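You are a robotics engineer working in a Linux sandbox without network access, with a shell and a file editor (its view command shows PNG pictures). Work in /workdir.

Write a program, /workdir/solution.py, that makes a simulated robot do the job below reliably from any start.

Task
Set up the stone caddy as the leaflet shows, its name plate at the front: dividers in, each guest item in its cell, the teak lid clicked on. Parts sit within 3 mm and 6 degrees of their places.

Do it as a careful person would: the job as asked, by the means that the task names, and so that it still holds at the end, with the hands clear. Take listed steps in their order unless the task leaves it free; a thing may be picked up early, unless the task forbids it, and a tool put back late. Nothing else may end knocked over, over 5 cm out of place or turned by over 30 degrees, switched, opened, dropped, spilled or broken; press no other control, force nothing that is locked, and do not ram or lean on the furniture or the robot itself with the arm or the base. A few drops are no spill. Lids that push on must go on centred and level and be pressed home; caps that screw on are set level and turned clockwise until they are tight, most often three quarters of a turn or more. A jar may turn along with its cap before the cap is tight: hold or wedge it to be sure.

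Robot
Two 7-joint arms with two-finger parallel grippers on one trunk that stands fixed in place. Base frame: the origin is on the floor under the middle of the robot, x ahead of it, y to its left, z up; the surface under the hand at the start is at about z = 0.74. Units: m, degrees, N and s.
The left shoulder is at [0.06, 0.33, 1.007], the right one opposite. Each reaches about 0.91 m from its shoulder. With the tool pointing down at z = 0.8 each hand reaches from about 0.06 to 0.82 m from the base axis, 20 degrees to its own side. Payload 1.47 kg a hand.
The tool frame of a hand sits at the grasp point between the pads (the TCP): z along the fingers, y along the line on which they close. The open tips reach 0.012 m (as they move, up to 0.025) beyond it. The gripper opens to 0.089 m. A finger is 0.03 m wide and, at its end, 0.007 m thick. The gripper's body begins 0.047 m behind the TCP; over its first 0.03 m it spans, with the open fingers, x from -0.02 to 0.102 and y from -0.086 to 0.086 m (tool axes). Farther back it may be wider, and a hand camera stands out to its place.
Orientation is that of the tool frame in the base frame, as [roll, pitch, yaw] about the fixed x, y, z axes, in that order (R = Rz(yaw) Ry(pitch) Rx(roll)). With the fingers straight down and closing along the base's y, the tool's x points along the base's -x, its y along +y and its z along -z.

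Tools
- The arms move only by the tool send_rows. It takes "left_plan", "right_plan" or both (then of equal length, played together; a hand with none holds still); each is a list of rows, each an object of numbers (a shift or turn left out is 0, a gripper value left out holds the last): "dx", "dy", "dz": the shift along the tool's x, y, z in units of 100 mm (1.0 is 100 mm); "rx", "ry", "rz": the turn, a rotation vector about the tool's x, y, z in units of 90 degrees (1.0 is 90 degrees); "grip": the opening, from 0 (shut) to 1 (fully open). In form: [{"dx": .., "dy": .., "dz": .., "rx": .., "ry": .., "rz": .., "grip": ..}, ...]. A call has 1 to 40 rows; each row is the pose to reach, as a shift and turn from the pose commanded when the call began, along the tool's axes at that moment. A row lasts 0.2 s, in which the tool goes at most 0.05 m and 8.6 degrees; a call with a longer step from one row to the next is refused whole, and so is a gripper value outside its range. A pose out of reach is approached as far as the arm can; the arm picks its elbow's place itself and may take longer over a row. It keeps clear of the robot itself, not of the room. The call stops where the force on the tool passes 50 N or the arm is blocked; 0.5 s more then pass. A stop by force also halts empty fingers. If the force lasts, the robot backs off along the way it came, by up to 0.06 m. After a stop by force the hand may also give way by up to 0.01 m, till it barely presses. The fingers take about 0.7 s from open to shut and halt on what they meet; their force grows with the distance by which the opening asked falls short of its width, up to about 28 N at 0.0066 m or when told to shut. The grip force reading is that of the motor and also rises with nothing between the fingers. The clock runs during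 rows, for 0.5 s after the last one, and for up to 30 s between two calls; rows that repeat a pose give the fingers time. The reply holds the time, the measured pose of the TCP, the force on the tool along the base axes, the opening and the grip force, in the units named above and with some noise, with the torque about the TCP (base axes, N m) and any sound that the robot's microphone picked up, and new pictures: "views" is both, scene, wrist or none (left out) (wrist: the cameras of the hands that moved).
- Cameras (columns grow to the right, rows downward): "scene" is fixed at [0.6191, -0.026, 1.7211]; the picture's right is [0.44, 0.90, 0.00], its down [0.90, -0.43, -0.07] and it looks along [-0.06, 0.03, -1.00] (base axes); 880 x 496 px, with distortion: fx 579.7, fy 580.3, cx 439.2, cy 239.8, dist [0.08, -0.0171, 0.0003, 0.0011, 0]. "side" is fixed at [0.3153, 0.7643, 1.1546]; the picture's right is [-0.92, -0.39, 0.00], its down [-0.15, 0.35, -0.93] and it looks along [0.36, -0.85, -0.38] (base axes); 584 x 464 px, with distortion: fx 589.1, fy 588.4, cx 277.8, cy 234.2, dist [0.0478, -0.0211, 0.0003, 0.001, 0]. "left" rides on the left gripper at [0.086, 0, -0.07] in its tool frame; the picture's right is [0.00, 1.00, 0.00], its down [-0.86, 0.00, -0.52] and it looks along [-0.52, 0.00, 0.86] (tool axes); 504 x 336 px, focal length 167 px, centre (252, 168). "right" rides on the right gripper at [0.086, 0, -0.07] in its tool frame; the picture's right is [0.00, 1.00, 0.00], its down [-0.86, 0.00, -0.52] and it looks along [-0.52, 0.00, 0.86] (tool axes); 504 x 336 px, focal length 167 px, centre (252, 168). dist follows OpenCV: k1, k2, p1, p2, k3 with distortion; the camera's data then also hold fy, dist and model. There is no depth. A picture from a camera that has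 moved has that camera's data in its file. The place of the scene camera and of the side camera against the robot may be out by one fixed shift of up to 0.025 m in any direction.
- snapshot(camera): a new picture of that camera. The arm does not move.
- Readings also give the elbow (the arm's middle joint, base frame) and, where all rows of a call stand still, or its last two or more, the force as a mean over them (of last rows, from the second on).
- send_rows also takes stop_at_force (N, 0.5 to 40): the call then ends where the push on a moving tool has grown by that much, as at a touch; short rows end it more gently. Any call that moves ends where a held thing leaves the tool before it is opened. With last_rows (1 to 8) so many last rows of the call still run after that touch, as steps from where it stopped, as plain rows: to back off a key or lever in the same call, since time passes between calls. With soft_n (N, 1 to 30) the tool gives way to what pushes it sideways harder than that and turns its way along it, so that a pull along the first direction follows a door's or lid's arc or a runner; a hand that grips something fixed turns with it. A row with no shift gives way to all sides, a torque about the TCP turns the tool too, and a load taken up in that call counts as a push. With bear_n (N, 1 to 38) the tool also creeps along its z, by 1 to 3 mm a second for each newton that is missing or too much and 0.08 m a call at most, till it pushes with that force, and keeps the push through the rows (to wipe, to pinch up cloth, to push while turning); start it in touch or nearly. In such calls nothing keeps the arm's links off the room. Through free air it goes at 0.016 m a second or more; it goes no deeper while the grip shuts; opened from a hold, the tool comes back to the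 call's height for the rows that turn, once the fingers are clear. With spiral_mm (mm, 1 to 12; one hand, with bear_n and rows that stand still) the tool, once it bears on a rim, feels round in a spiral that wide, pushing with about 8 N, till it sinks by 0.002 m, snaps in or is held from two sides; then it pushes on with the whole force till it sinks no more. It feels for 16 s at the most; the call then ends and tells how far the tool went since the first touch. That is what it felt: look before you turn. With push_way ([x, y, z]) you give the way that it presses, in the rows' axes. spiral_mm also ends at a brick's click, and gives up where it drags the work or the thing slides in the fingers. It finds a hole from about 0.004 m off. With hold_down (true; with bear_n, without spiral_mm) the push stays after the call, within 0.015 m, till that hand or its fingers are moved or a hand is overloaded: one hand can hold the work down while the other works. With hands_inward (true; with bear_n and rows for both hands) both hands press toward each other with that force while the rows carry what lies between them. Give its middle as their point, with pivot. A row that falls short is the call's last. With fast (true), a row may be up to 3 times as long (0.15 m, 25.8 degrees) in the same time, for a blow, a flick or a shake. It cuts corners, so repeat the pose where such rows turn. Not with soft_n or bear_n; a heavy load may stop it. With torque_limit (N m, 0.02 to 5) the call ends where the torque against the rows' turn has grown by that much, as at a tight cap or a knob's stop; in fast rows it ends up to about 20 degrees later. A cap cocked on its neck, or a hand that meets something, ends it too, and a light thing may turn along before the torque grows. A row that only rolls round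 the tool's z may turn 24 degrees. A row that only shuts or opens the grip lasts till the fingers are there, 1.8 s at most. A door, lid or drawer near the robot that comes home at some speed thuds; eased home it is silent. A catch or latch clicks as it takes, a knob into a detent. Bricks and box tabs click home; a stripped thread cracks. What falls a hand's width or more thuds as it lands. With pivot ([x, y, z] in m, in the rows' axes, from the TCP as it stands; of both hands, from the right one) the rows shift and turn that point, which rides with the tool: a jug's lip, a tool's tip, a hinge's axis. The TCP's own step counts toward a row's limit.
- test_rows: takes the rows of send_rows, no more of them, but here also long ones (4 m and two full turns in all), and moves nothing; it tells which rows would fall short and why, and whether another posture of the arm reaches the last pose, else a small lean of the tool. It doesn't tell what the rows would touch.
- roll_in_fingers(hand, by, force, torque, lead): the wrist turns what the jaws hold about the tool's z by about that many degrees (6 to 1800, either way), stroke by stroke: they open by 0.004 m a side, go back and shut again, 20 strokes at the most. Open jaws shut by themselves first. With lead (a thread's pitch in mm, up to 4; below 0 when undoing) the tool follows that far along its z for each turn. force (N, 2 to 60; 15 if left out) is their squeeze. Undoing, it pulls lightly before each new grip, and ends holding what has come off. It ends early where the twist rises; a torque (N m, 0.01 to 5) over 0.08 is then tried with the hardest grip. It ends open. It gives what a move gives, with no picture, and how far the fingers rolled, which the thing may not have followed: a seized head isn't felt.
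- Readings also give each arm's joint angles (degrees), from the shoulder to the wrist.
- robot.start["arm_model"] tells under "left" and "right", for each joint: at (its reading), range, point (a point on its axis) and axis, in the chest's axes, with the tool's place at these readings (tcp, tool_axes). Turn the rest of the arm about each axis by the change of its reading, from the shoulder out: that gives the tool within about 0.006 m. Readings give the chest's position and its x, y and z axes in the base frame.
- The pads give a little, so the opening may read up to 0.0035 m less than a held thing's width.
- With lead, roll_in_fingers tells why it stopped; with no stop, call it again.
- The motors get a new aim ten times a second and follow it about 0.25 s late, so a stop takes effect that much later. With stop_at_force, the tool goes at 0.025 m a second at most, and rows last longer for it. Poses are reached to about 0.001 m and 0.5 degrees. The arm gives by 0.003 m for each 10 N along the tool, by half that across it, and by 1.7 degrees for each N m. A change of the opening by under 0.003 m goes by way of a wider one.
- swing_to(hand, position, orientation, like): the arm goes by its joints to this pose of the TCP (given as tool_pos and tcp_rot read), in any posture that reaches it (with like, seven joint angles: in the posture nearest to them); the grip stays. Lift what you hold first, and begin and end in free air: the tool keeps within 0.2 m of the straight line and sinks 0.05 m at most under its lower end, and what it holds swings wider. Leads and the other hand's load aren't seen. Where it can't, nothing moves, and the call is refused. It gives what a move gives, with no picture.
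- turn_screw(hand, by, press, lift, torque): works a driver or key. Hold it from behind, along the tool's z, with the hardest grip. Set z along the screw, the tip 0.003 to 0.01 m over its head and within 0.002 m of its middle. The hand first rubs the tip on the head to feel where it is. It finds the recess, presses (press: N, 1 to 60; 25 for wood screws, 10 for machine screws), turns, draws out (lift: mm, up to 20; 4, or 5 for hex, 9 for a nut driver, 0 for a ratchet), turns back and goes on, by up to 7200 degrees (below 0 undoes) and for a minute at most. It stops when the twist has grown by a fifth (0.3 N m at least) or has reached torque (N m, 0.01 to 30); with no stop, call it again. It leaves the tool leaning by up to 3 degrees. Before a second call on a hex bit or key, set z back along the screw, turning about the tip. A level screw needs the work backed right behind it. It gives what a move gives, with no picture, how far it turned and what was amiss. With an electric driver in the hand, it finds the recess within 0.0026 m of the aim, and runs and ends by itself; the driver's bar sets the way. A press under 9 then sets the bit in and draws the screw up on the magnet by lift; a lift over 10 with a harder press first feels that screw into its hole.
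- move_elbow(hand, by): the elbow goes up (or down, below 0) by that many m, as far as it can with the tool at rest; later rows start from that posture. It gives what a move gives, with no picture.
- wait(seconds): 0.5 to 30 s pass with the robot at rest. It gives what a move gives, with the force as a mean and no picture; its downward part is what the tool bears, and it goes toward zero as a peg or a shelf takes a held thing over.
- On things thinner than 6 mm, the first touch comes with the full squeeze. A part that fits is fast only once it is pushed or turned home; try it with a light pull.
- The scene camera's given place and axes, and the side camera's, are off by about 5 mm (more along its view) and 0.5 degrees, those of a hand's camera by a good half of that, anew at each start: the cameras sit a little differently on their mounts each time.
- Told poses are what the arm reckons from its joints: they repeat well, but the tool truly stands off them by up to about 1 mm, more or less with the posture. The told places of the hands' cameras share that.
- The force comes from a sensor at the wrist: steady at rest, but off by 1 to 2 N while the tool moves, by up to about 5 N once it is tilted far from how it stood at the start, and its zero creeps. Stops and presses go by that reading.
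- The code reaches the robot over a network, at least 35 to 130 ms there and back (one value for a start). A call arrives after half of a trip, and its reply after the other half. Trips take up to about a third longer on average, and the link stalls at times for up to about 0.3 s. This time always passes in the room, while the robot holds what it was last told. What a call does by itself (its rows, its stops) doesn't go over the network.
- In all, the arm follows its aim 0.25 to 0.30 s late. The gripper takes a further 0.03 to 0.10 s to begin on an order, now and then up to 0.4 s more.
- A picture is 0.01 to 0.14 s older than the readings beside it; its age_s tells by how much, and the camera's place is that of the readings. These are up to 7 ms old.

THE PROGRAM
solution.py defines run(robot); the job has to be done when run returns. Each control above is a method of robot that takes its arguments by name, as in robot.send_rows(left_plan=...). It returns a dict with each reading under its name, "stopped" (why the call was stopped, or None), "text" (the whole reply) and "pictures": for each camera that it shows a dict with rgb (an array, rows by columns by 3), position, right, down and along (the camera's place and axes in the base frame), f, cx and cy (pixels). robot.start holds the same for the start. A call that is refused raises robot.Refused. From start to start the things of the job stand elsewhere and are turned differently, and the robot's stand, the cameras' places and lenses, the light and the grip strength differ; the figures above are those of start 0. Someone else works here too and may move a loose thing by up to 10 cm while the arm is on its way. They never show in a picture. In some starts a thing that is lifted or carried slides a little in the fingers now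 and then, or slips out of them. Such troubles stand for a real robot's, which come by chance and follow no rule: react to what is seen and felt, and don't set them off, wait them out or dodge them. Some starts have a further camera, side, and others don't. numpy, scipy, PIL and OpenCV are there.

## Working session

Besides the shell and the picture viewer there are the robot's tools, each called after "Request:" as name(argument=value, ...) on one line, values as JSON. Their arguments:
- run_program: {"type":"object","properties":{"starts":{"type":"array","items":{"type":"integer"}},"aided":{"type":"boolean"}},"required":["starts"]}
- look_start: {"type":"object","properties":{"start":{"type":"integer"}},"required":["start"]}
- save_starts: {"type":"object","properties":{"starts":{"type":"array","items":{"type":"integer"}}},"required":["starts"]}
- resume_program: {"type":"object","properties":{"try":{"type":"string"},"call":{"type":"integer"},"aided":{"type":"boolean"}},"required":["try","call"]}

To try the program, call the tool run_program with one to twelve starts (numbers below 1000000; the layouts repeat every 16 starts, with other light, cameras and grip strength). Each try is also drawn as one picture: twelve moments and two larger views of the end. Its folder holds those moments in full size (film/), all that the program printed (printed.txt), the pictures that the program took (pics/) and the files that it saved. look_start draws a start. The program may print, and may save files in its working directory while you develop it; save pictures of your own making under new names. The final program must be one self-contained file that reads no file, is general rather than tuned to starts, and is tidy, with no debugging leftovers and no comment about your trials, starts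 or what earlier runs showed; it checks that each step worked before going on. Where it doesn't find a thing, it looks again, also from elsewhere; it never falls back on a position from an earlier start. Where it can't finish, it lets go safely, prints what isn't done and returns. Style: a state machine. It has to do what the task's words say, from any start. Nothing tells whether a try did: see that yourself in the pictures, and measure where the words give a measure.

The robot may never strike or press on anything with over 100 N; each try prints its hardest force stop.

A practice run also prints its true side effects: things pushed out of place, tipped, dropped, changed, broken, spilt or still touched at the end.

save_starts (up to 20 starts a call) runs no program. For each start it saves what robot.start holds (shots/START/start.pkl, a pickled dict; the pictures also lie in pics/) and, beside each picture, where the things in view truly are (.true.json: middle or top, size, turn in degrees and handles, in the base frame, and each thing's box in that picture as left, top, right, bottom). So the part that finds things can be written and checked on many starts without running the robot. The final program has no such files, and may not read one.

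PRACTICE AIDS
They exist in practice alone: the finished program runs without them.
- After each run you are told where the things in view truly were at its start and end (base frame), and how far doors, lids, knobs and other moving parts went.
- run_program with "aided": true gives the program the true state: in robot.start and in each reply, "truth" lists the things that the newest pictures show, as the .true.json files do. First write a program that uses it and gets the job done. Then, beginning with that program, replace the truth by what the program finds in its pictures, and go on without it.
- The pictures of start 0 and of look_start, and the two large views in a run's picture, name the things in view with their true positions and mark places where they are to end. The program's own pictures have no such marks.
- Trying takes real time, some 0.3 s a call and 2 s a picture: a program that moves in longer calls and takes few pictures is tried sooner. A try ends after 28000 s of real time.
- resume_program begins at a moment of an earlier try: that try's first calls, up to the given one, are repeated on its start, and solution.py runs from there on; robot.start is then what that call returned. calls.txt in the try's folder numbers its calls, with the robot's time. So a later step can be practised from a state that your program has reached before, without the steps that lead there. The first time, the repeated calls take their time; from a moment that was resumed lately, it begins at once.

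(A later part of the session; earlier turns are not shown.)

View /workdir/dev/out/m0.png

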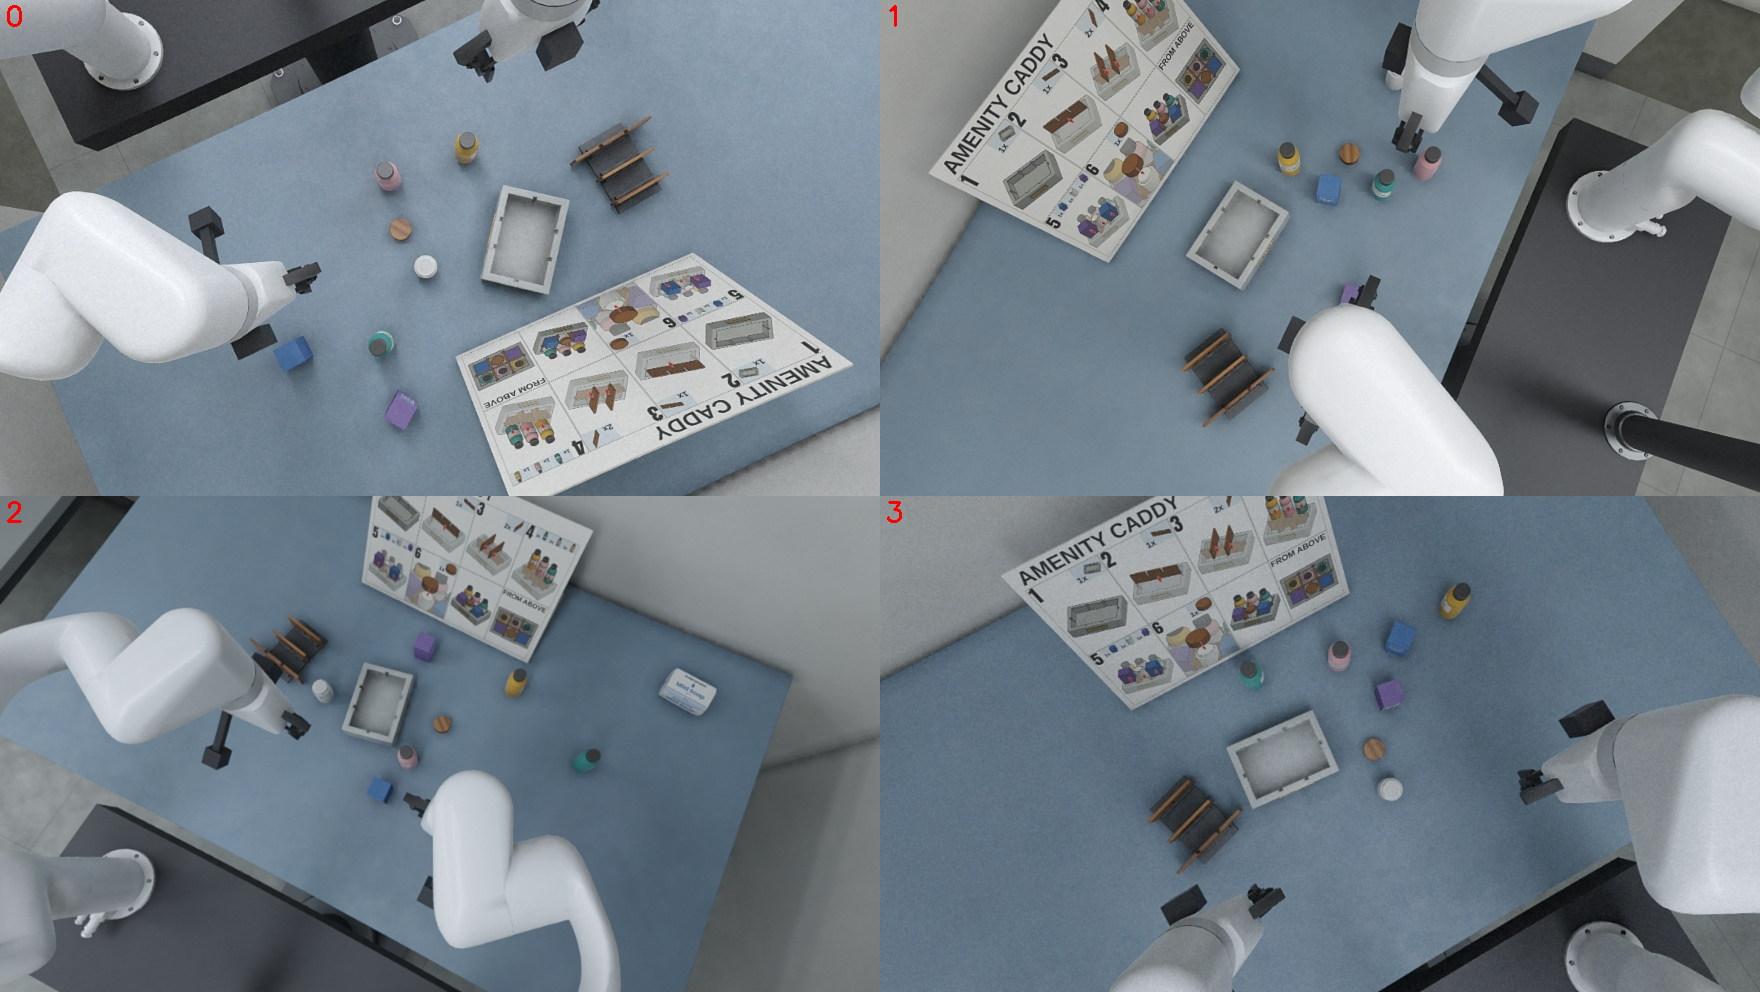

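View /workdir/dev/out/a.png

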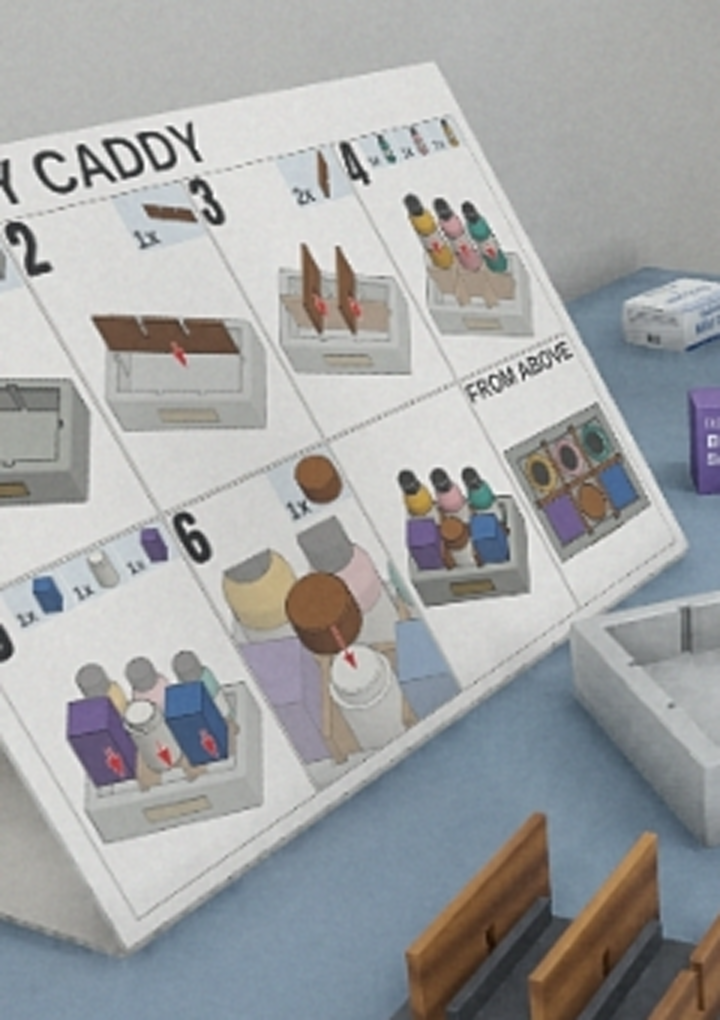

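View /workdir/dev/out/m1.png

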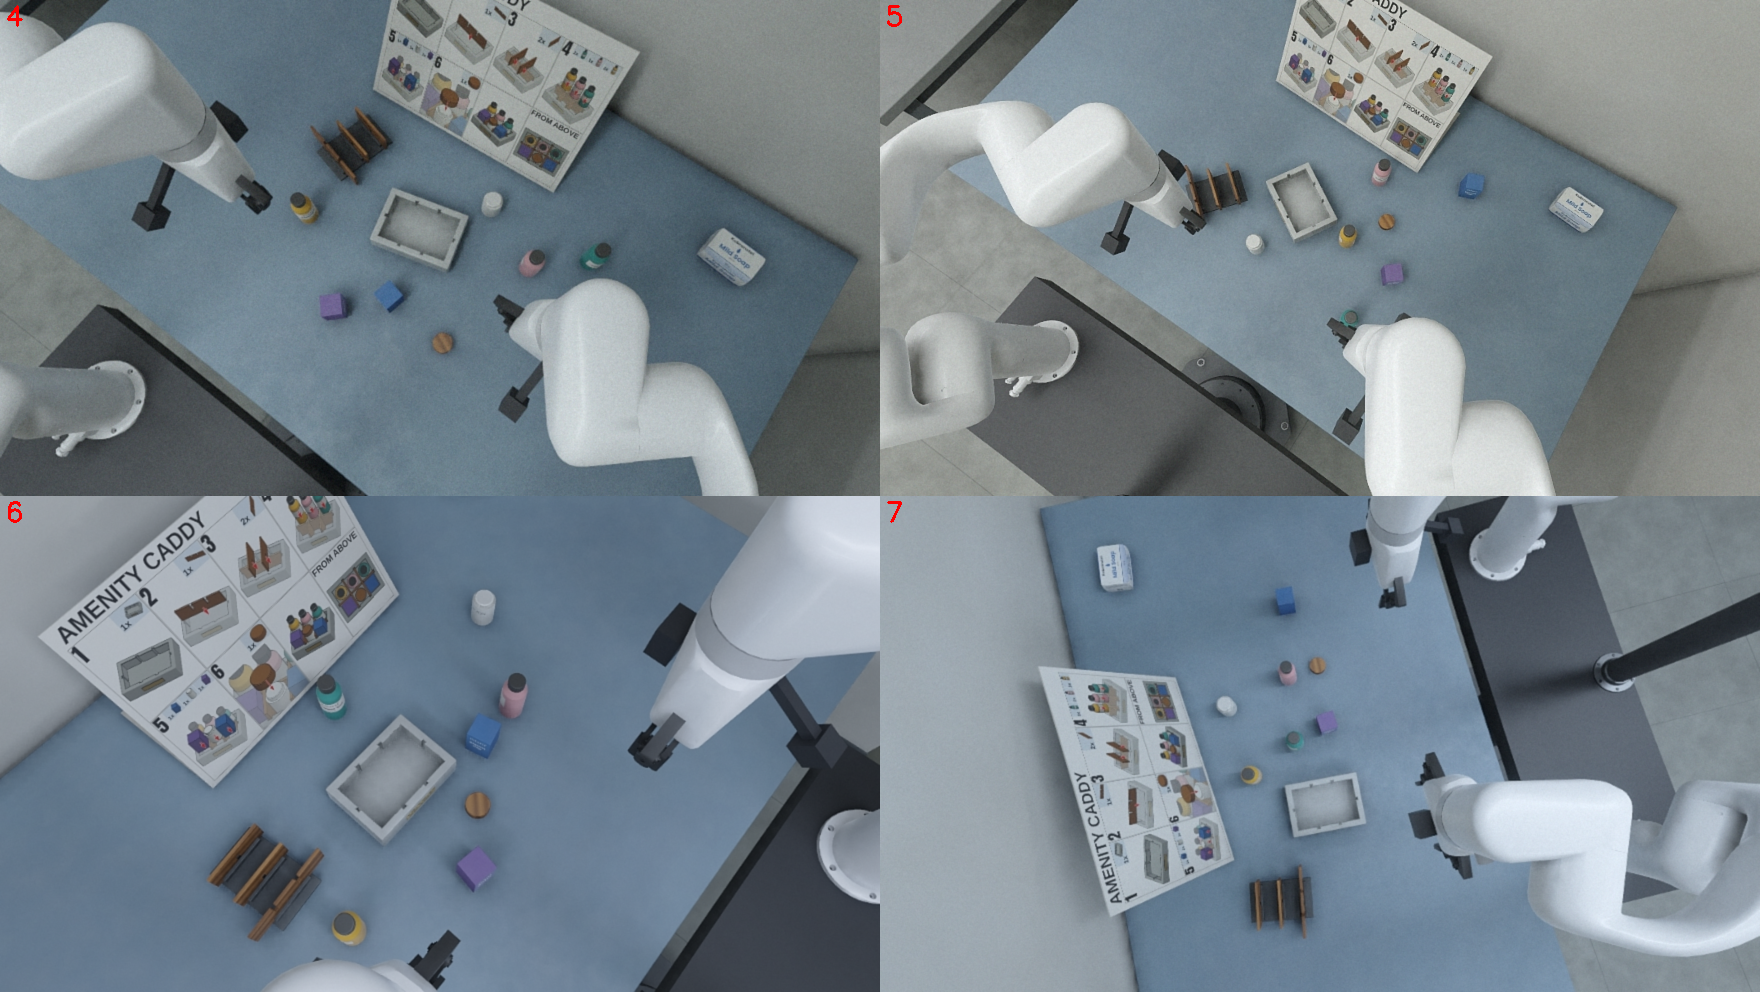

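View /workdir/dev/out/m2.png

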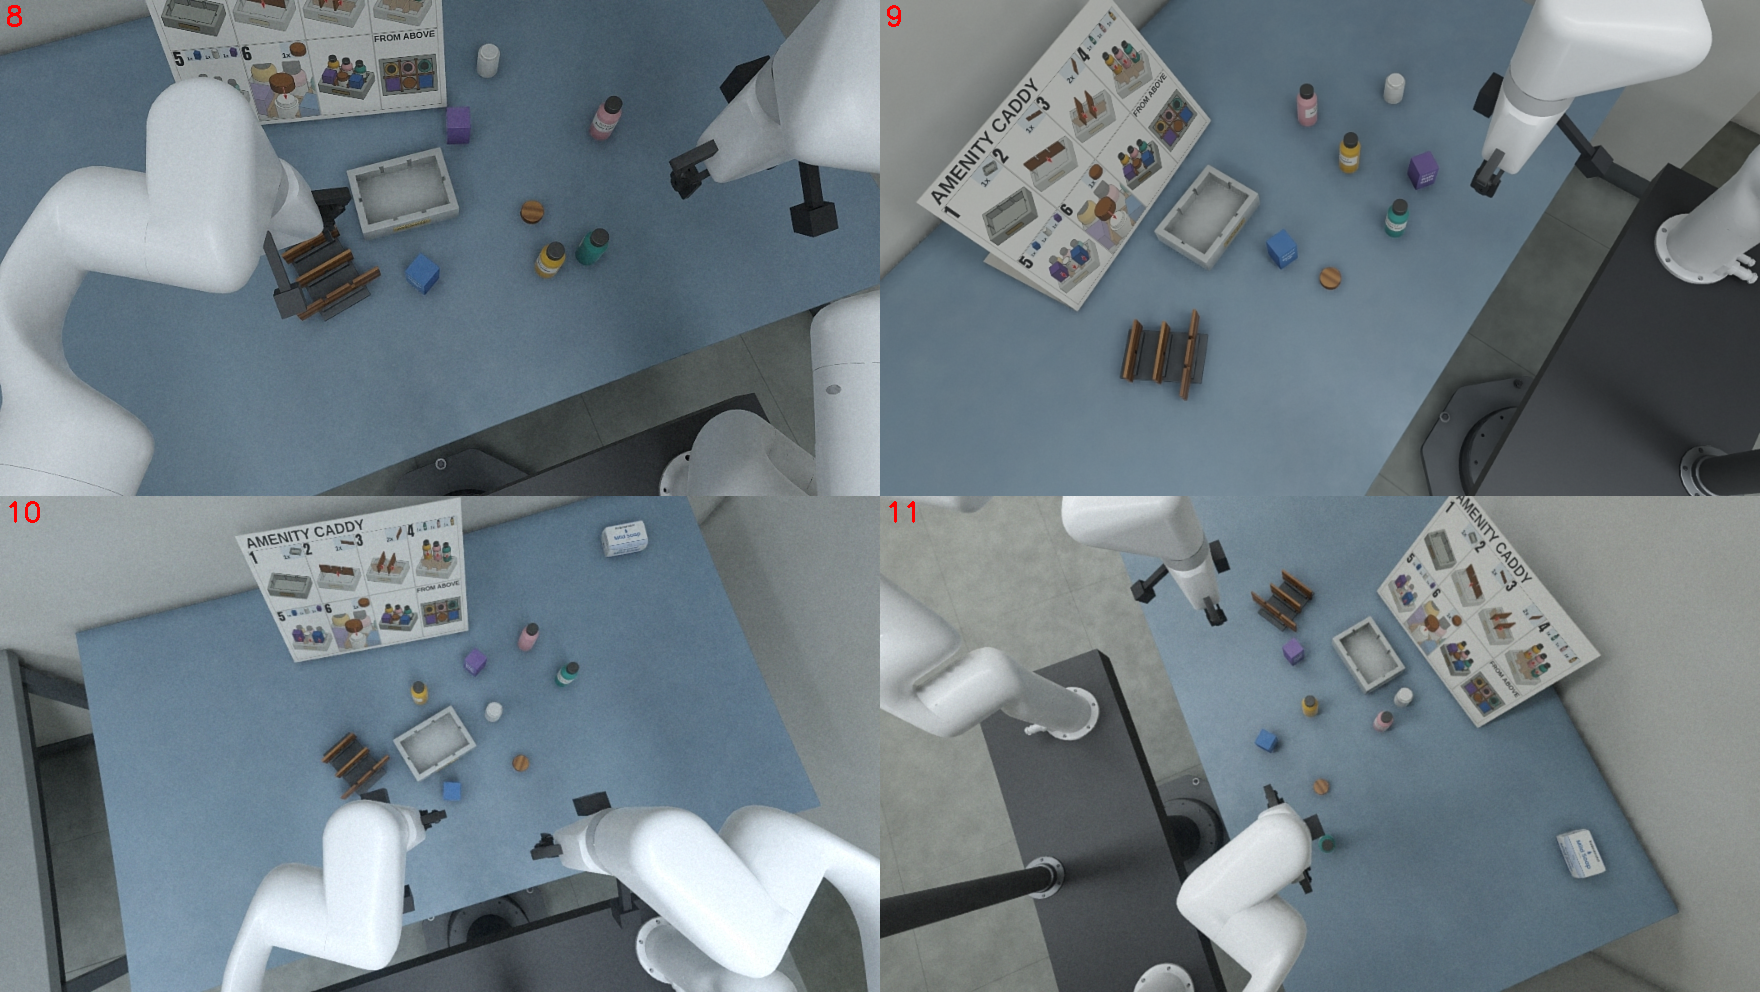

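View /workdir/dev/out/m3.png

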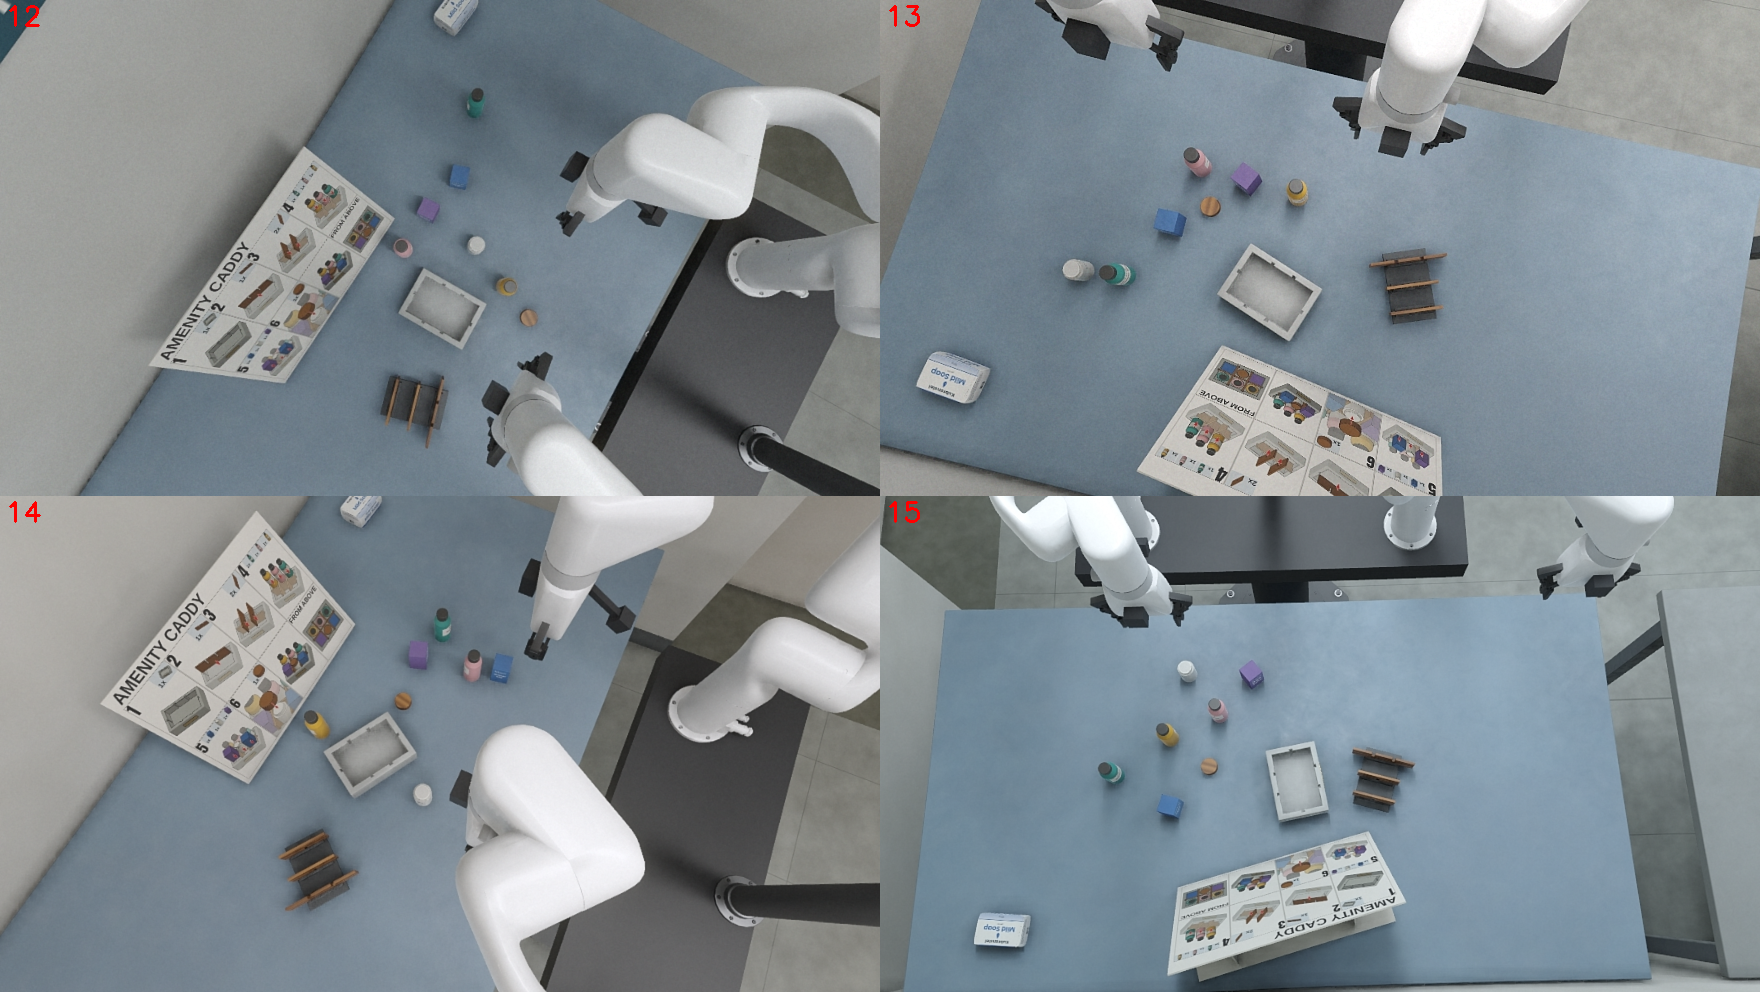

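```bash
cd /workdir; cat > dev/common.py <<'E'
import pickle,cv2,numpy as np,json,glob
def load(s): return pickle.load(open(f'/workdir/shots/{s}/start.pkl','rb'))
def truth(s):
    out={}
    for f in glob.glob(f'/workdir/shots/{s}/pics/*.true.json'):
        for t in json.load(open(f))['things']:
            out[(t['name'],tuple(t['centre']))]=t
    return sorted(out.values(),key=lambda t:t['name'])
E
cd dev; python3 -c "
from common import *
for s in range(16):
    T=truth(s)
    print(s,' | '.join('%s %d,%d,%d y%d'%(t['name'].replace('guest ','').replace(' bottle','').replace('divider','div')[:9],*[round(1000*c) for c in t['centre']],t['yaw']) for t in T))
S={}
for s in range(16):
    for t in truth(s): S.setdefault(t['name'],set()).add(tuple(t['size']))
print(S)
"
```

```text
0 bath salt 778,-168,769 y-146 | cotton ja 595,-37,766 y-38 | div stand 587,321,748 y-86 | body loti 439,-28,786 y-90 | shampoo 452,104,786 y-179 | shower ge 673,-151,786 y167 | long div 543,318,766 y-86 | short div 587,321,766 y-86 | short div 632,325,766 y-86 | shower ca 627,-283,769 y92 | stone cad 625,125,760 y-39 | teak lid 521,-47,747 y37
1 bath salt 386,2,769 y8 | cotton ja 481,-397,766 y5 | div stand 527,203,748 y-116 | body loti 366,-262,786 y-23 | shampoo 585,-168,786 y-139 | shower ge 419,-195,786 y147 | long div 486,222,766 y-116 | short div 527,203,766 y-116 | short div 567,183,766 y-116 | shower ca 501,-150,769 y14 | stone cad 608,-14,760 y-96 | teak lid 498,-232,747 y-60
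2 bath salt 748,28,769 y3 | cotton ja 563,176,766 y-39 | div stand 621,286,748 y-102 | body loti 513,-52,786 y-136 | shampoo 756,-182,786 y65 | shower ge 668,-375,786 y51 | long div 577,296,766 y-102 | short div 621,286,766 y-102 | short div 665,277,766 y-102 | shower ca 431,-33,769 y-87 | stone cad 591,58,760 y11 | teak lid 615,-80,747 y-129
3 bath salt 599,-251,769 y-102 | cotton ja 466,-173,766 y-20 | div stand 585,132,748 y-74 | body loti 695,-211,786 y-108 | shampoo 679,-420,786 y117 | shower ge 740,-71,786 y29 | long div 541,120,766 y-74 | short div 585,132,766 y-74 | short div 628,144,766 y-74 | shower ca 671,-313,769 y-142 | stone cad 596,-46,760 y-96 | teak lid 535,-186,747 y-176
4 bath salt 403,114,769 y-136 | cotton ja 731,-3,766 y157 | div stand 675,288,748 y-104 | body loti 676,-127,786 y126 | shampoo 513,271,786 y-5 | shower ge 753,-212,786 y-16 | long div 632,299,766 y-104 | short div 675,288,766 y-104 | short div 719,277,766 y-104 | shower ca 476,45,769 y77 | stone cad 610,78,760 y105 | teak lid 468,-79,747 y-111
5 bath salt 594,-193,769 y130 | cotton ja 485,99,766 y49 | div stand 539,252,748 y-129 | body loti 782,-49,786 y-40 | shampoo 612,-66,786 y160 | shower ge 460,-166,786 y-34 | long div 503,280,766 y-129 | short div 539,252,766 y-129 | short div 574,224,766 y-129 | shower ca 871,-237,769 y-69 | stone cad 625,68,760 y-121 | teak lid 699,-120,747 y-115
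6 bath salt 443,38,769 y80 | cotton ja 698,-290,766 y173 | div stand 656,228,748 y-85 | body loti 561,-192,786 y78 | shampoo 518,202,786 y144 | shower ge 762,-15,786 y-137 | long div 611,224,766 y-85 | short div 656,228,766 y-85 | short div 701,232,766 y-85 | shower ca 557,-118,769 y-167 | stone cad 616,14,760 y-91 | teak lid 500,-38,747 y136
7 bath salt 538,-49,769 y4 | cotton ja 739,-141,766 y-68 | div stand 725,286,748 y-100 | body loti 592,-175,786 y-20 | shampoo 721,20,786 y-97 | shower ge 614,-28,786 y86 | long div 681,294,766 y-100 | short div 725,286,766 y-100 | short div 769,278,766 y-100 | shower ca 556,-338,769 y86 | stone cad 586,118,760 y176 | teak lid 523,-183,747 y-91
8 bath salt 701,-206,769 y-17 | cotton ja 800,-297,766 y87 | div stand 545,68,748 y-79 | body loti 626,-431,786 y-113 | shampoo 438,-255,786 y-176 | shower ge 435,-323,786 y58 | long div 501,59,766 y-79 | short div 545,68,766 y-79 | short div 589,77,766 y-79 | shower ca 485,-68,769 y-149 | stone cad 623,-83,760 y-94 | teak lid 528,-268,747 y64
9 bath salt 508,-185,769 y57 | cotton ja 645,-306,766 y17 | body loti 750,-172,786 y-58 | shampoo 630,-134,786 y165 | shower ge 493,-74,786 y172 | long div 636,308,766 y-59 | short div 675,331,766 y-59 | short div 713,354,766 y-59 | shower ca 622,80,769 y73 | stone cad 766,102,760 y-87 | teak lid 531,69,747 y-177
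10 bath salt 758,-128,769 y32 | cotton ja 635,-135,766 y173 | div stand 612,203,748 y-63 | body loti 779,-261,786 y36 | shampoo 722,15,786 y179 | shower ge 669,-317,786 y-153 | long div 572,182,766 y-63 | short div 612,203,766 y-63 | short div 652,223,766 y-63 | shower ca 488,7,769 y72 | stone cad 602,14,760 y-75 | teak lid 507,-162,747 y-35
11 bath salt 597,264,769 y-164 | cotton ja 796,60,766 y-97 | div stand 632,400,748 y-61 | body loti 725,25,786 y-52 | shampoo 582,124,786 y174 | shower ge 497,-178,786 y-95 | long div 593,378,766 y-61 | short div 632,400,766 y-61 | short div 671,422,766 y-61 | shower ca 458,88,769 y39 | stone cad 761,190,760 y99 | teak lid 534,-58,747 y-76
12 bath salt 727,-82,769 y4 | cotton ja 600,-67,766 y133 | div stand 548,286,748 y-74 | body loti 732,16,786 y23 | shampoo 501,-23,786 y-33 | shower ge 756,-337,786 y64 | long div 505,273,766 y-74 | short div 548,286,766 y-74 | short div 591,298,766 y-74 | shower ca 706,-179,769 y-162 | stone cad 596,85,760 y-179 | teak lid 424,9,747 y147
13 bath salt 493,-59,769 y66 | cotton ja 727,-309,766 y-105 | div stand 609,279,748 y-68 | body loti 486,-152,786 y-101 | shampoo 496,39,786 y170 | shower ge 717,-233,786 y-175 | long div 567,262,766 y-68 | short div 609,279,766 y-68 | short div 651,296,766 y-68 | shower ca 605,-173,769 y-88 | stone cad 682,35,760 y71 | teak lid 556,-116,747 y5
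14 bath salt 649,-199,769 y109 | cotton ja 508,75,766 y150 | div stand 636,286,748 y-127 | body loti 530,-219,786 y81 | shampoo 767,37,786 y105 | shower ge 630,-280,786 y-60 | long div 600,313,766 y-127 | short div 636,286,766 y-127 | short div 672,259,766 y-127 | shower ca 473,-244,769 y-170 | stone cad 642,43,760 y59 | teak lid 638,-95,747 y-8
15 bath salt 430,-51,769 y128 | cotton ja 416,-196,766 y18 | body loti 514,-126,786 y34 | shampoo 564,-235,786 y-76 | shower ge 644,-351,786 y-171 | long div 629,233,766 y-106 | short div 672,220,766 y-106 | short div 715,207,766 y-106 | shower ca 720,-227,769 y164 | stone cad 674,43,760 y-170 | teak lid 632,-149,747 y-105
{'bath salts box': {(0.037, 0.037, 0.058)}, 'cotton jar': {(0.036, 0.036, 0.053)}, 'divider stand': {(0.08, 0.13, 0.017)}, 'guest body lotion bottle': {(0.036, 0.036, 0.092)}, 'guest shampoo bottle': {(0.036, 0.036, 0.092)}, 'guest shower gel bottle': {(0.036, 0.036, 0.092)}, 'long divider': {(0.137, 0.005, 0.04)}, 'short divider': {(0.092, 0.005, 0.04)}, 'shower cap box': {(0.037, 0.037, 0.058)}, 'stone caddy': {(0.154, 0.109, 0.04)}, 'teak lid': {(0.036, 0.036, 0.014)}}
```

Request:
look_start(start=4)

```text
t: 0.0
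left_tool_pos: [0.4556, 0.2642, 1.0415]
left_tcp_rot: [179.8, 0.0, -180.0]
left_force: [0.0, 0.0, 0.0]
left_wrist_torque: [0.0, 0.0, 0.0]
left_finger_gap: 0.0889
left_grip_force: 0.1
left_joint angles: [71.6, -26.6, -50.9, 119.5, -20.9, 78.9, -152.0]
left_elbow: [0.0671, 0.4392, 1.2842]
right_tool_pos: [0.5305, -0.1959, 0.9893]
right_tcp_rot: [-179.8, 0.1, -179.9]
right_force: [0.0, 0.0, 0.0]
right_wrist_torque: [0.0, 0.0, 0.0]
right_finger_gap: 0.0889
right_grip_force: 0.1
right_joint angles: [-60.5, 34.9, 93.3, 107.6, -36.0, 77.6, -137.6]
right_elbow: [0.187, -0.4483, 1.249]
chest position: [0.0001, 0.0003, 1.0069]
chest axes: [[1.0, -0.0002, 0.0], [0.0002, 1.0, 0.0], [0.0, 0.0, 1.0]]
pictures: runs/002_start4/pics/000_scene.png, runs/002_start4/pics/000_right.png, runs/002_start4/pics/000_left.png, runs/002_start4/pics/000_side.png
```

```bash
cd /workdir/dev; cat >> common.py <<'E'
def proj(p,P):
    P=np.asarray(P,float)-np.asarray(p['position'])
    x=P@np.asarray(p['right']);y=P@np.asarray(p['down']);z=P@np.asarray(p['along'])
    x=x/z;y=y/z
    if 'dist' in p:
        k1,k2,p1,p2,k3=p['dist'];r=x*x+y*y;g=1+k1*r+k2*r*r+k3*r**3
        x,y=x*g+2*p1*x*y+p2*(r+2*x*x),y*g+p1*(r+2*y*y)+2*p2*x*y
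    return np.stack([p['cx']+p['f']*x,p['cy']+p.get('fy',p['f'])*y],-1)
def crop(p,P,r,k):
    u,v=proj(p,P); M=np.array([[k,0,-(u-r)*k],[0,k,-(v-r)*k]])
    return cv2.warpAffine(p['rgb'][:,:,::-1].copy(),M,(int(2*r*k),int(2*r*k)),flags=cv2.INTER_CUBIC)
def grid(ims,n):
    ims=list(ims)
    while len(ims)%n: ims.append(ims[0]*0)
    return np.vstack([np.hstack(ims[i:i+n]) for i in range(0,len(ims),n)])
E
python3 -c "
from common import *
ims=[]
for s in range(16):
    d=load(s);T=truth(s)
    c=[t for t in T if 'caddy' in t['name']][0]
    im=crop(d['pictures']['side'],c['centre'],90,2); cv2.putText(im,'%d %d'%(s,c['yaw']),(5,25),0,0.8,(0,0,255),2); ims.append(im)
    print(s,sorted([(round(float(np.hypot(*(np.array(t['centre'])-c['centre'])[:2])),3),t['name']) for t in T if t is not c])[:3])
cv2.imwrite('out/a.png',grid(ims,4))
"
```

```text
0 [(0.165, 'cotton jar'), (0.174, 'guest shampoo bottle'), (0.2, 'divider stand')]
1 [(0.156, 'guest shampoo bottle'), (0.173, 'shower cap box'), (0.201, 'short divider')]
2 [(0.121, 'cotton jar'), (0.135, 'guest body lotion bottle'), (0.14, 'teak lid')]
3 [(0.146, 'guest shower gel bottle'), (0.153, 'teak lid'), (0.175, 'long divider')]
4 [(0.138, 'shower cap box'), (0.146, 'cotton jar'), (0.21, 'bath salts box')]
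5 [(0.135, 'guest shampoo bottle'), (0.143, 'cotton jar'), (0.164, 'short divider')]
6 [(0.127, 'teak lid'), (0.145, 'shower cap box'), (0.149, 'guest shower gel bottle')]
7 [(0.149, 'guest shower gel bottle'), (0.167, 'guest shampoo bottle'), (0.174, 'bath salts box')]
8 [(0.139, 'shower cap box'), (0.146, 'bath salts box'), (0.164, 'short divider')]
9 [(0.146, 'shower cap box'), (0.237, 'teak lid'), (0.244, 'long divider')]
10 [(0.114, 'shower cap box'), (0.12, 'guest shampoo bottle'), (0.153, 'cotton jar')]
11 [(0.135, 'cotton jar'), (0.169, 'guest body lotion bottle'), (0.18, 'bath salts box')]
12 [(0.144, 'guest shampoo bottle'), (0.152, 'cotton jar'), (0.153, 'guest body lotion bottle')]
13 [(0.186, 'guest shampoo bottle'), (0.197, 'teak lid'), (0.211, 'bath salts box')]
14 [(0.125, 'guest shampoo bottle'), (0.138, 'cotton jar'), (0.138, 'teak lid')]
15 [(0.169, 'short divider'), (0.177, 'short divider'), (0.195, 'long divider')]
```

View /workdir/dev/out/a.png

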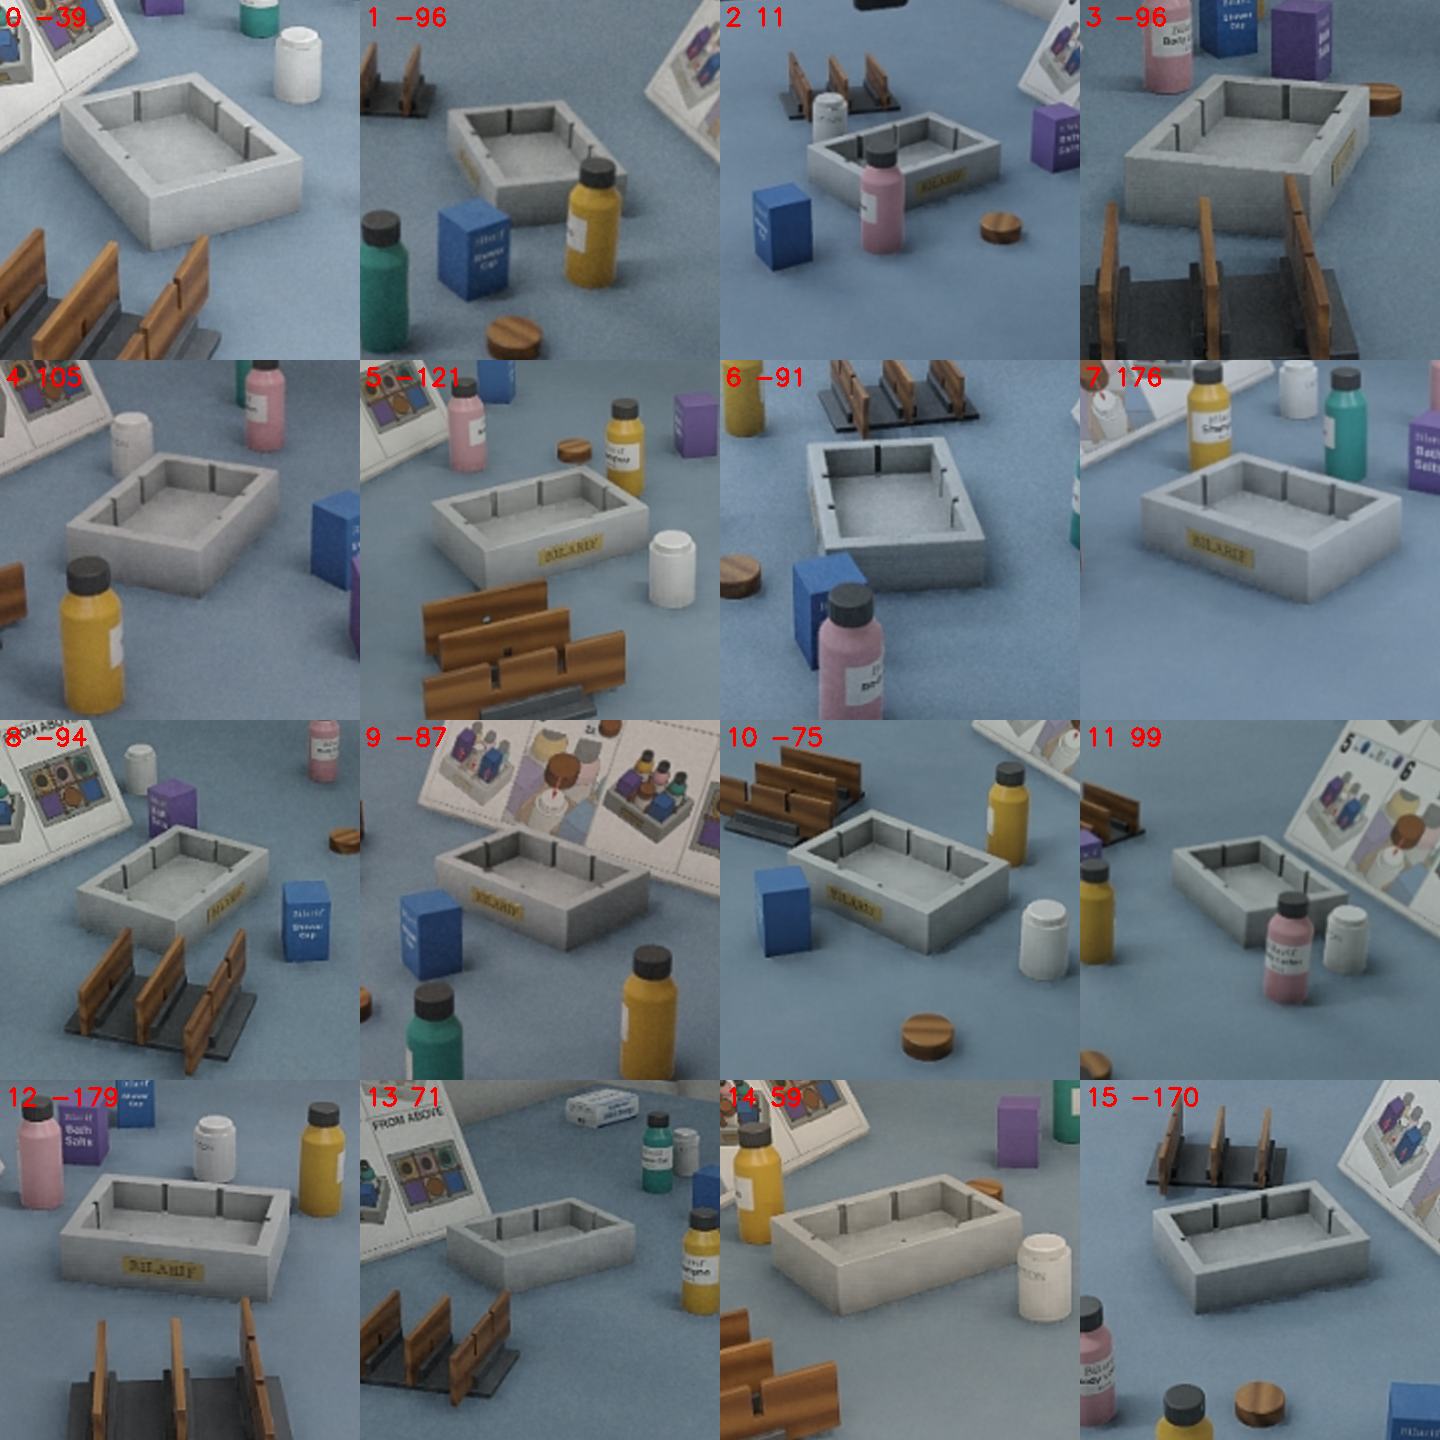

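```bash
cd /workdir; cat > dev/mini.py <<'E'
import numpy as np, cv2, pickle, os, time
from scipy.spatial.transform import Rotation as Rot
def toolR(yaw,tilt=0):
    # yaw: bearing of the camera side (tool x) in degrees; tilt: fingers lean toward the camera side
    return (Rot.from_euler('z',yaw,degrees=True)*Rot.from_euler('x',180,degrees=True)*Rot.from_euler('y',tilt,degrees=True)).as_matrix()
class M:
    def __init__(s,robot):
        s.r=robot; s.last=robot.start; s.shots=[]
    def pose(s,h):
        return np.array(s.last[h+'_tool_pos']),Rot.from_euler('xyz',s.last[h+'_tcp_rot'],degrees=True).as_matrix()
    def rows(s,h,p,R,step=0.04,grip=None,turn=None,astep=8):
        p0,R0=s.pose(h)
        if R is None: R=R0
        d=R0.T@(np.array(p)-p0); w=Rot.from_matrix(R0.T@R).as_rotvec()
        n=int(max(1,np.ceil(np.linalg.norm(d)/step),np.ceil(np.degrees(np.linalg.norm(w))/astep)))
        rows=[]
        for i in range(1,n+1):
            a=d*i/n*10;b=w*i/n/(np.pi/2)
            r=dict(dx=a[0],dy=a[1],dz=a[2],rx=b[0],ry=b[1],rz=b[2])
            r={k:float(v) for k,v in r.items()}
            if grip is not None: r['grip']=grip
            rows.append(r)
        return rows
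    def go(s,h,p,R=None,step=0.04,grip=None,astep=8,**k):
        s.last=s.r.send_rows(**{h+'_plan':s.rows(h,p,R,step,grip,astep=astep)},**k)
        s.show(h); return s.last
    def grip(s,h,g):
        s.last=s.r.send_rows(**{h+'_plan':[{'grip':g}]}); s.show(h)
    def show(s,h):
        l=s.last; print(h,l['t'],l[h+'_tool_pos'],l[h+'_tcp_rot'],'F',l[h+'_force'],'T',l[h+'_wrist_torque'],'gap',l[h+'_finger_gap'],l[h+'_grip_force'],'q',l[h+'_joint angles'],l['stopped'],l.get('sound',''))
    def snap(s,c):
        r=s.r.snapshot(camera=c); s.shots.append(r); return r
    def save(s): pickle.dump(s.shots,open('shots.pkl','wb'))
E
cat > dev/e1.py <<'E'
def run(robot):
    m=M(robot); print(os.getcwd(), os.path.exists('/workdir/dev'), os.cpu_count())
    print(robot.start.keys()); print(robot.start['truth'])
    r=m.go('left',[0.60,0.20,0.95],toolR(200)); print(r['text']); print(r.keys())
    r=m.snap('left'); print(r['text'],r.keys())
    print(robot.test_rows(left_plan=[{'dx':-1.0},{'dx':-2.0},{'dx':-4.0}]))
    m.go('left',[0.74,0.20,0.90],toolR(190,-20)); m.snap('left')
    m.go('left',[0.60,0.20,0.95],toolR(200))
    m.go('left',[0.625,0.125,0.83],toolR(231)); m.snap('left')
    m.go('left',[0.625,0.125,0.81],toolR(231)); m.snap('left')
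    m.go('left',[0.625,0.125,0.83],toolR(321)); m.snap('left')
    m.go('left',[0.60,0.2,0.90],toolR(250))
    m.go('left',[0.56,0.32,0.83],toolR(184)); m.snap('left')
    m.go('left',[0.543,0.318,0.83],toolR(274)); m.snap('left')
    m.go('left',[0.50,0.25,0.95],toolR(230))
    m.go('left',[0.40,0.40,1.0],toolR(230))
    m.go('right',[0.58,-0.05,0.92],toolR(170))
    m.go('right',[0.59,-0.04,0.83],toolR(170)); m.snap('right')
    m.go('right',[0.59,-0.04,0.92],toolR(150))
    m.go('right',[0.627,-0.283,0.92],toolR(92))
    m.go('right',[0.627,-0.283,0.83],toolR(92)); m.snap('right')
    m.go('right',[0.627,-0.283,0.95],toolR(92))
    m.snap('scene')
    m.save()
E
cat dev/mini.py dev/e1.py > solution.py
```

```text
(no output)
```

Request:
run_program(starts=[0], aided=true)

```text
start 0: the program ran to its end; ended at 37 s after 28 calls; force stops 0; side effects: none; picture: runs/003_start0/film.png
truly, at the start (base frame, m): stone caddy middle [0.625, 0.125, 0.76], turned -39.0 degrees; long divider middle [0.543, 0.318, 0.766], turned -86.0 degrees; short divider middle [0.587, 0.321, 0.766], turned -86.0 degrees; short divider middle [0.632, 0.325, 0.766], turned -86.0 degrees; guest shampoo bottle middle [0.452, 0.104, 0.786], turned -179.0 degrees; guest body lotion bottle middle [0.439, -0.028, 0.786], turned -90.0 degrees; guest shower gel bottle middle [0.673, -0.151, 0.786], turned 167.0 degrees; bath salts box middle [0.778, -0.168, 0.769], turned -146.0 degrees; shower cap box middle [0.627, -0.283, 0.769], turned 92.0 degrees; cotton jar middle [0.595, -0.037, 0.766], turned -38.0 degrees; teak lid middle [0.521, -0.047, 0.747], turned 37.0 degrees; divider stand middle [0.587, 0.321, 0.748], turned -86.0 degrees
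truly, at the end (base frame, m): stone caddy middle [0.625, 0.125, 0.76], turned -39.0 degrees; long divider middle [0.543, 0.318, 0.766], turned -86.0 degrees; short divider middle [0.587, 0.321, 0.766], turned -86.0 degrees; short divider middle [0.632, 0.325, 0.766], turned -86.0 degrees; guest shampoo bottle middle [0.452, 0.104, 0.786], turned -179.0 degrees; guest body lotion bottle middle [0.439, -0.028, 0.786], turned -90.0 degrees; guest shower gel bottle middle [0.673, -0.151, 0.786], turned 167.0 degrees; bath salts box middle [0.778, -0.168, 0.769], turned -146.0 degrees; shower cap box middle [0.627, -0.283, 0.769], turned 92.0 degrees; cotton jar middle [0.595, -0.037, 0.766], turned -38.0 degrees; teak lid middle [0.521, -0.047, 0.747], turned 37.0 degrees; divider stand middle [0.587, 0.321, 0.748], turned -86.0 degrees; soap box middle [0.955, -0.46, 0.757], turned -96.0 degrees
6, -159.6] None 
left 6.2 [0.6001, 0.199, 0.9507] [-179.9, 0.2, -160.3] F [0.0, -0.2, 0.5] T [0.03, 0.01, -0.01] gap 0.0887 0.1 q [29.6, 17.7, -18.4, 98.0, 6.1, 65.0, -150.8] None 
left 7.8 [0.6248, 0.1254, 0.8289] [179.9, 0.1, -128.9] F [0.0, 0.1, -0.2] T [-0.02, 0.04, 0.0] gap 0.0887 0.1 q [36.3, 35.3, -20.1, 93.5, 14.1, 53.8, -117.6] None 
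left 8.9 [0.6244, 0.1255, 0.8104] [179.9, 0.1, -128.8] F [0.1, -0.2, 0.1] T [0.03, 0.03, 0.0] gap 0.0887 0.0 q [35.9, 36.8, -19.4, 94.3, 14.5, 51.5, -117.8] None 
left 12.9 [0.6257, 0.1247, 0.8294] [180.0, -0.2, -39.1] F [0.2, 0.1, 0.1] T [-0.01, 0.04, 0.0] gap 0.0887 0.0 q [49.2, 39.8, -37.0, 92.7, 27.5, 56.8, -35.8] None 
left 15.5 [0.5998, 0.2001, 0.899] [180.0, 0.0, -110.1] F [-0.4, 0.0, -0.3] T [-0.01, -0.05, -0.01] gap 0.0887 0.1 q [39.1, 22.4, -29.3, 102.4, 12.6, 58.5, -105.0] None 
left 18.1 [0.5601, 0.3207, 0.8306] [180.0, 0.0, -175.8] F [0.1, 0.1, 0.3] T [-0.02, 0.03, -0.01] gap 0.0887 0.1 q [2.7, 16.3, -1.6, 120.4, 0.7, 43.3, -175.2] None 
left 21.2 [0.5422, 0.3184, 0.8301] [179.9, -0.1, -86.0] F [0.2, 0.0, 0.2] T [-0.01, 0.04, 0.0] gap 0.0887 0.0 q [12.6, 13.9, -11.5, 124.3, 4.3, 42.2, -87.7] None 
left 23.2 [0.5006, 0.2493, 0.9496] [-179.9, 0.3, -130.3] F [0.2, 0.0, -0.2] T [-0.01, 0.04, -0.01] gap 0.0887 0.0 q [15.8, -3.2, -5.3, 123.5, -0.6, 59.4, -119.4] None 
left 25.6 [0.4, 0.3997, 1.0002] [180.0, -0.2, -129.9] F [0.1, 0.0, -0.2] T [0.0, 0.04, -0.01] gap 0.0887 0.0 q [9.0, -26.3, -17.6, 135.3, -8.0, 70.3, -134.1] None 
right 28.0 [0.5799, -0.0499, 0.9201] [-179.9, 0.1, 169.8] F [0.1, 0.1, 0.3] T [-0.01, 0.03, 0.0] gap 0.0887 0.1 q [-18.6, 44.5, 66.3, 88.4, -41.9, 74.8, -116.9] None 
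right 29.3 [0.5899, -0.0403, 0.8301] [179.8, 0.0, 170.3] F [-0.6, -0.3, 0.2] T [0.05, -0.08, 0.0] gap 0.0887 0.0 q [-15.0, 52.8, 60.6, 89.9, -48.8, 66.9, -114.2] None 
right 31.4 [0.5904, -0.04, 0.9191] [180.0, 0.1, 150.2] F [0.5, -0.1, -0.3] T [0.02, 0.07, -0.01] gap 0.0887 0.1 q [-13.8, 44.5, 61.6, 84.5, -39.8, 74.7, -98.9] None 
right 33.7 [0.6258, -0.2831, 0.9204] [-179.9, -0.1, 91.8] F [0.1, 0.0, 0.1] T [0.0, 0.02, -0.01] gap 0.0887 0.0 q [-40.2, 32.7, 56.2, 96.1, -29.0, 67.2, -68.5] None 
right 35.1 [0.6264, -0.2824, 0.8299] [-179.8, 0.0, 91.9] F [0.1, -0.1, -0.1] T [0.01, 0.02, 0.0] gap 0.0887 0.0 q [-36.5, 39.2, 49.7, 101.1, -35.2, 56.8, -64.8] None 
right 36.6 [0.6267, -0.2834, 0.9501] [179.9, 0.1, 91.9] F [-0.1, -0.9, -0.2] T [0.13, -0.01, 0.0] gap 0.0887 0.0 q [-40.3, 30.9, 57.0, 93.2, -27.2, 70.8, -69.8] None
```

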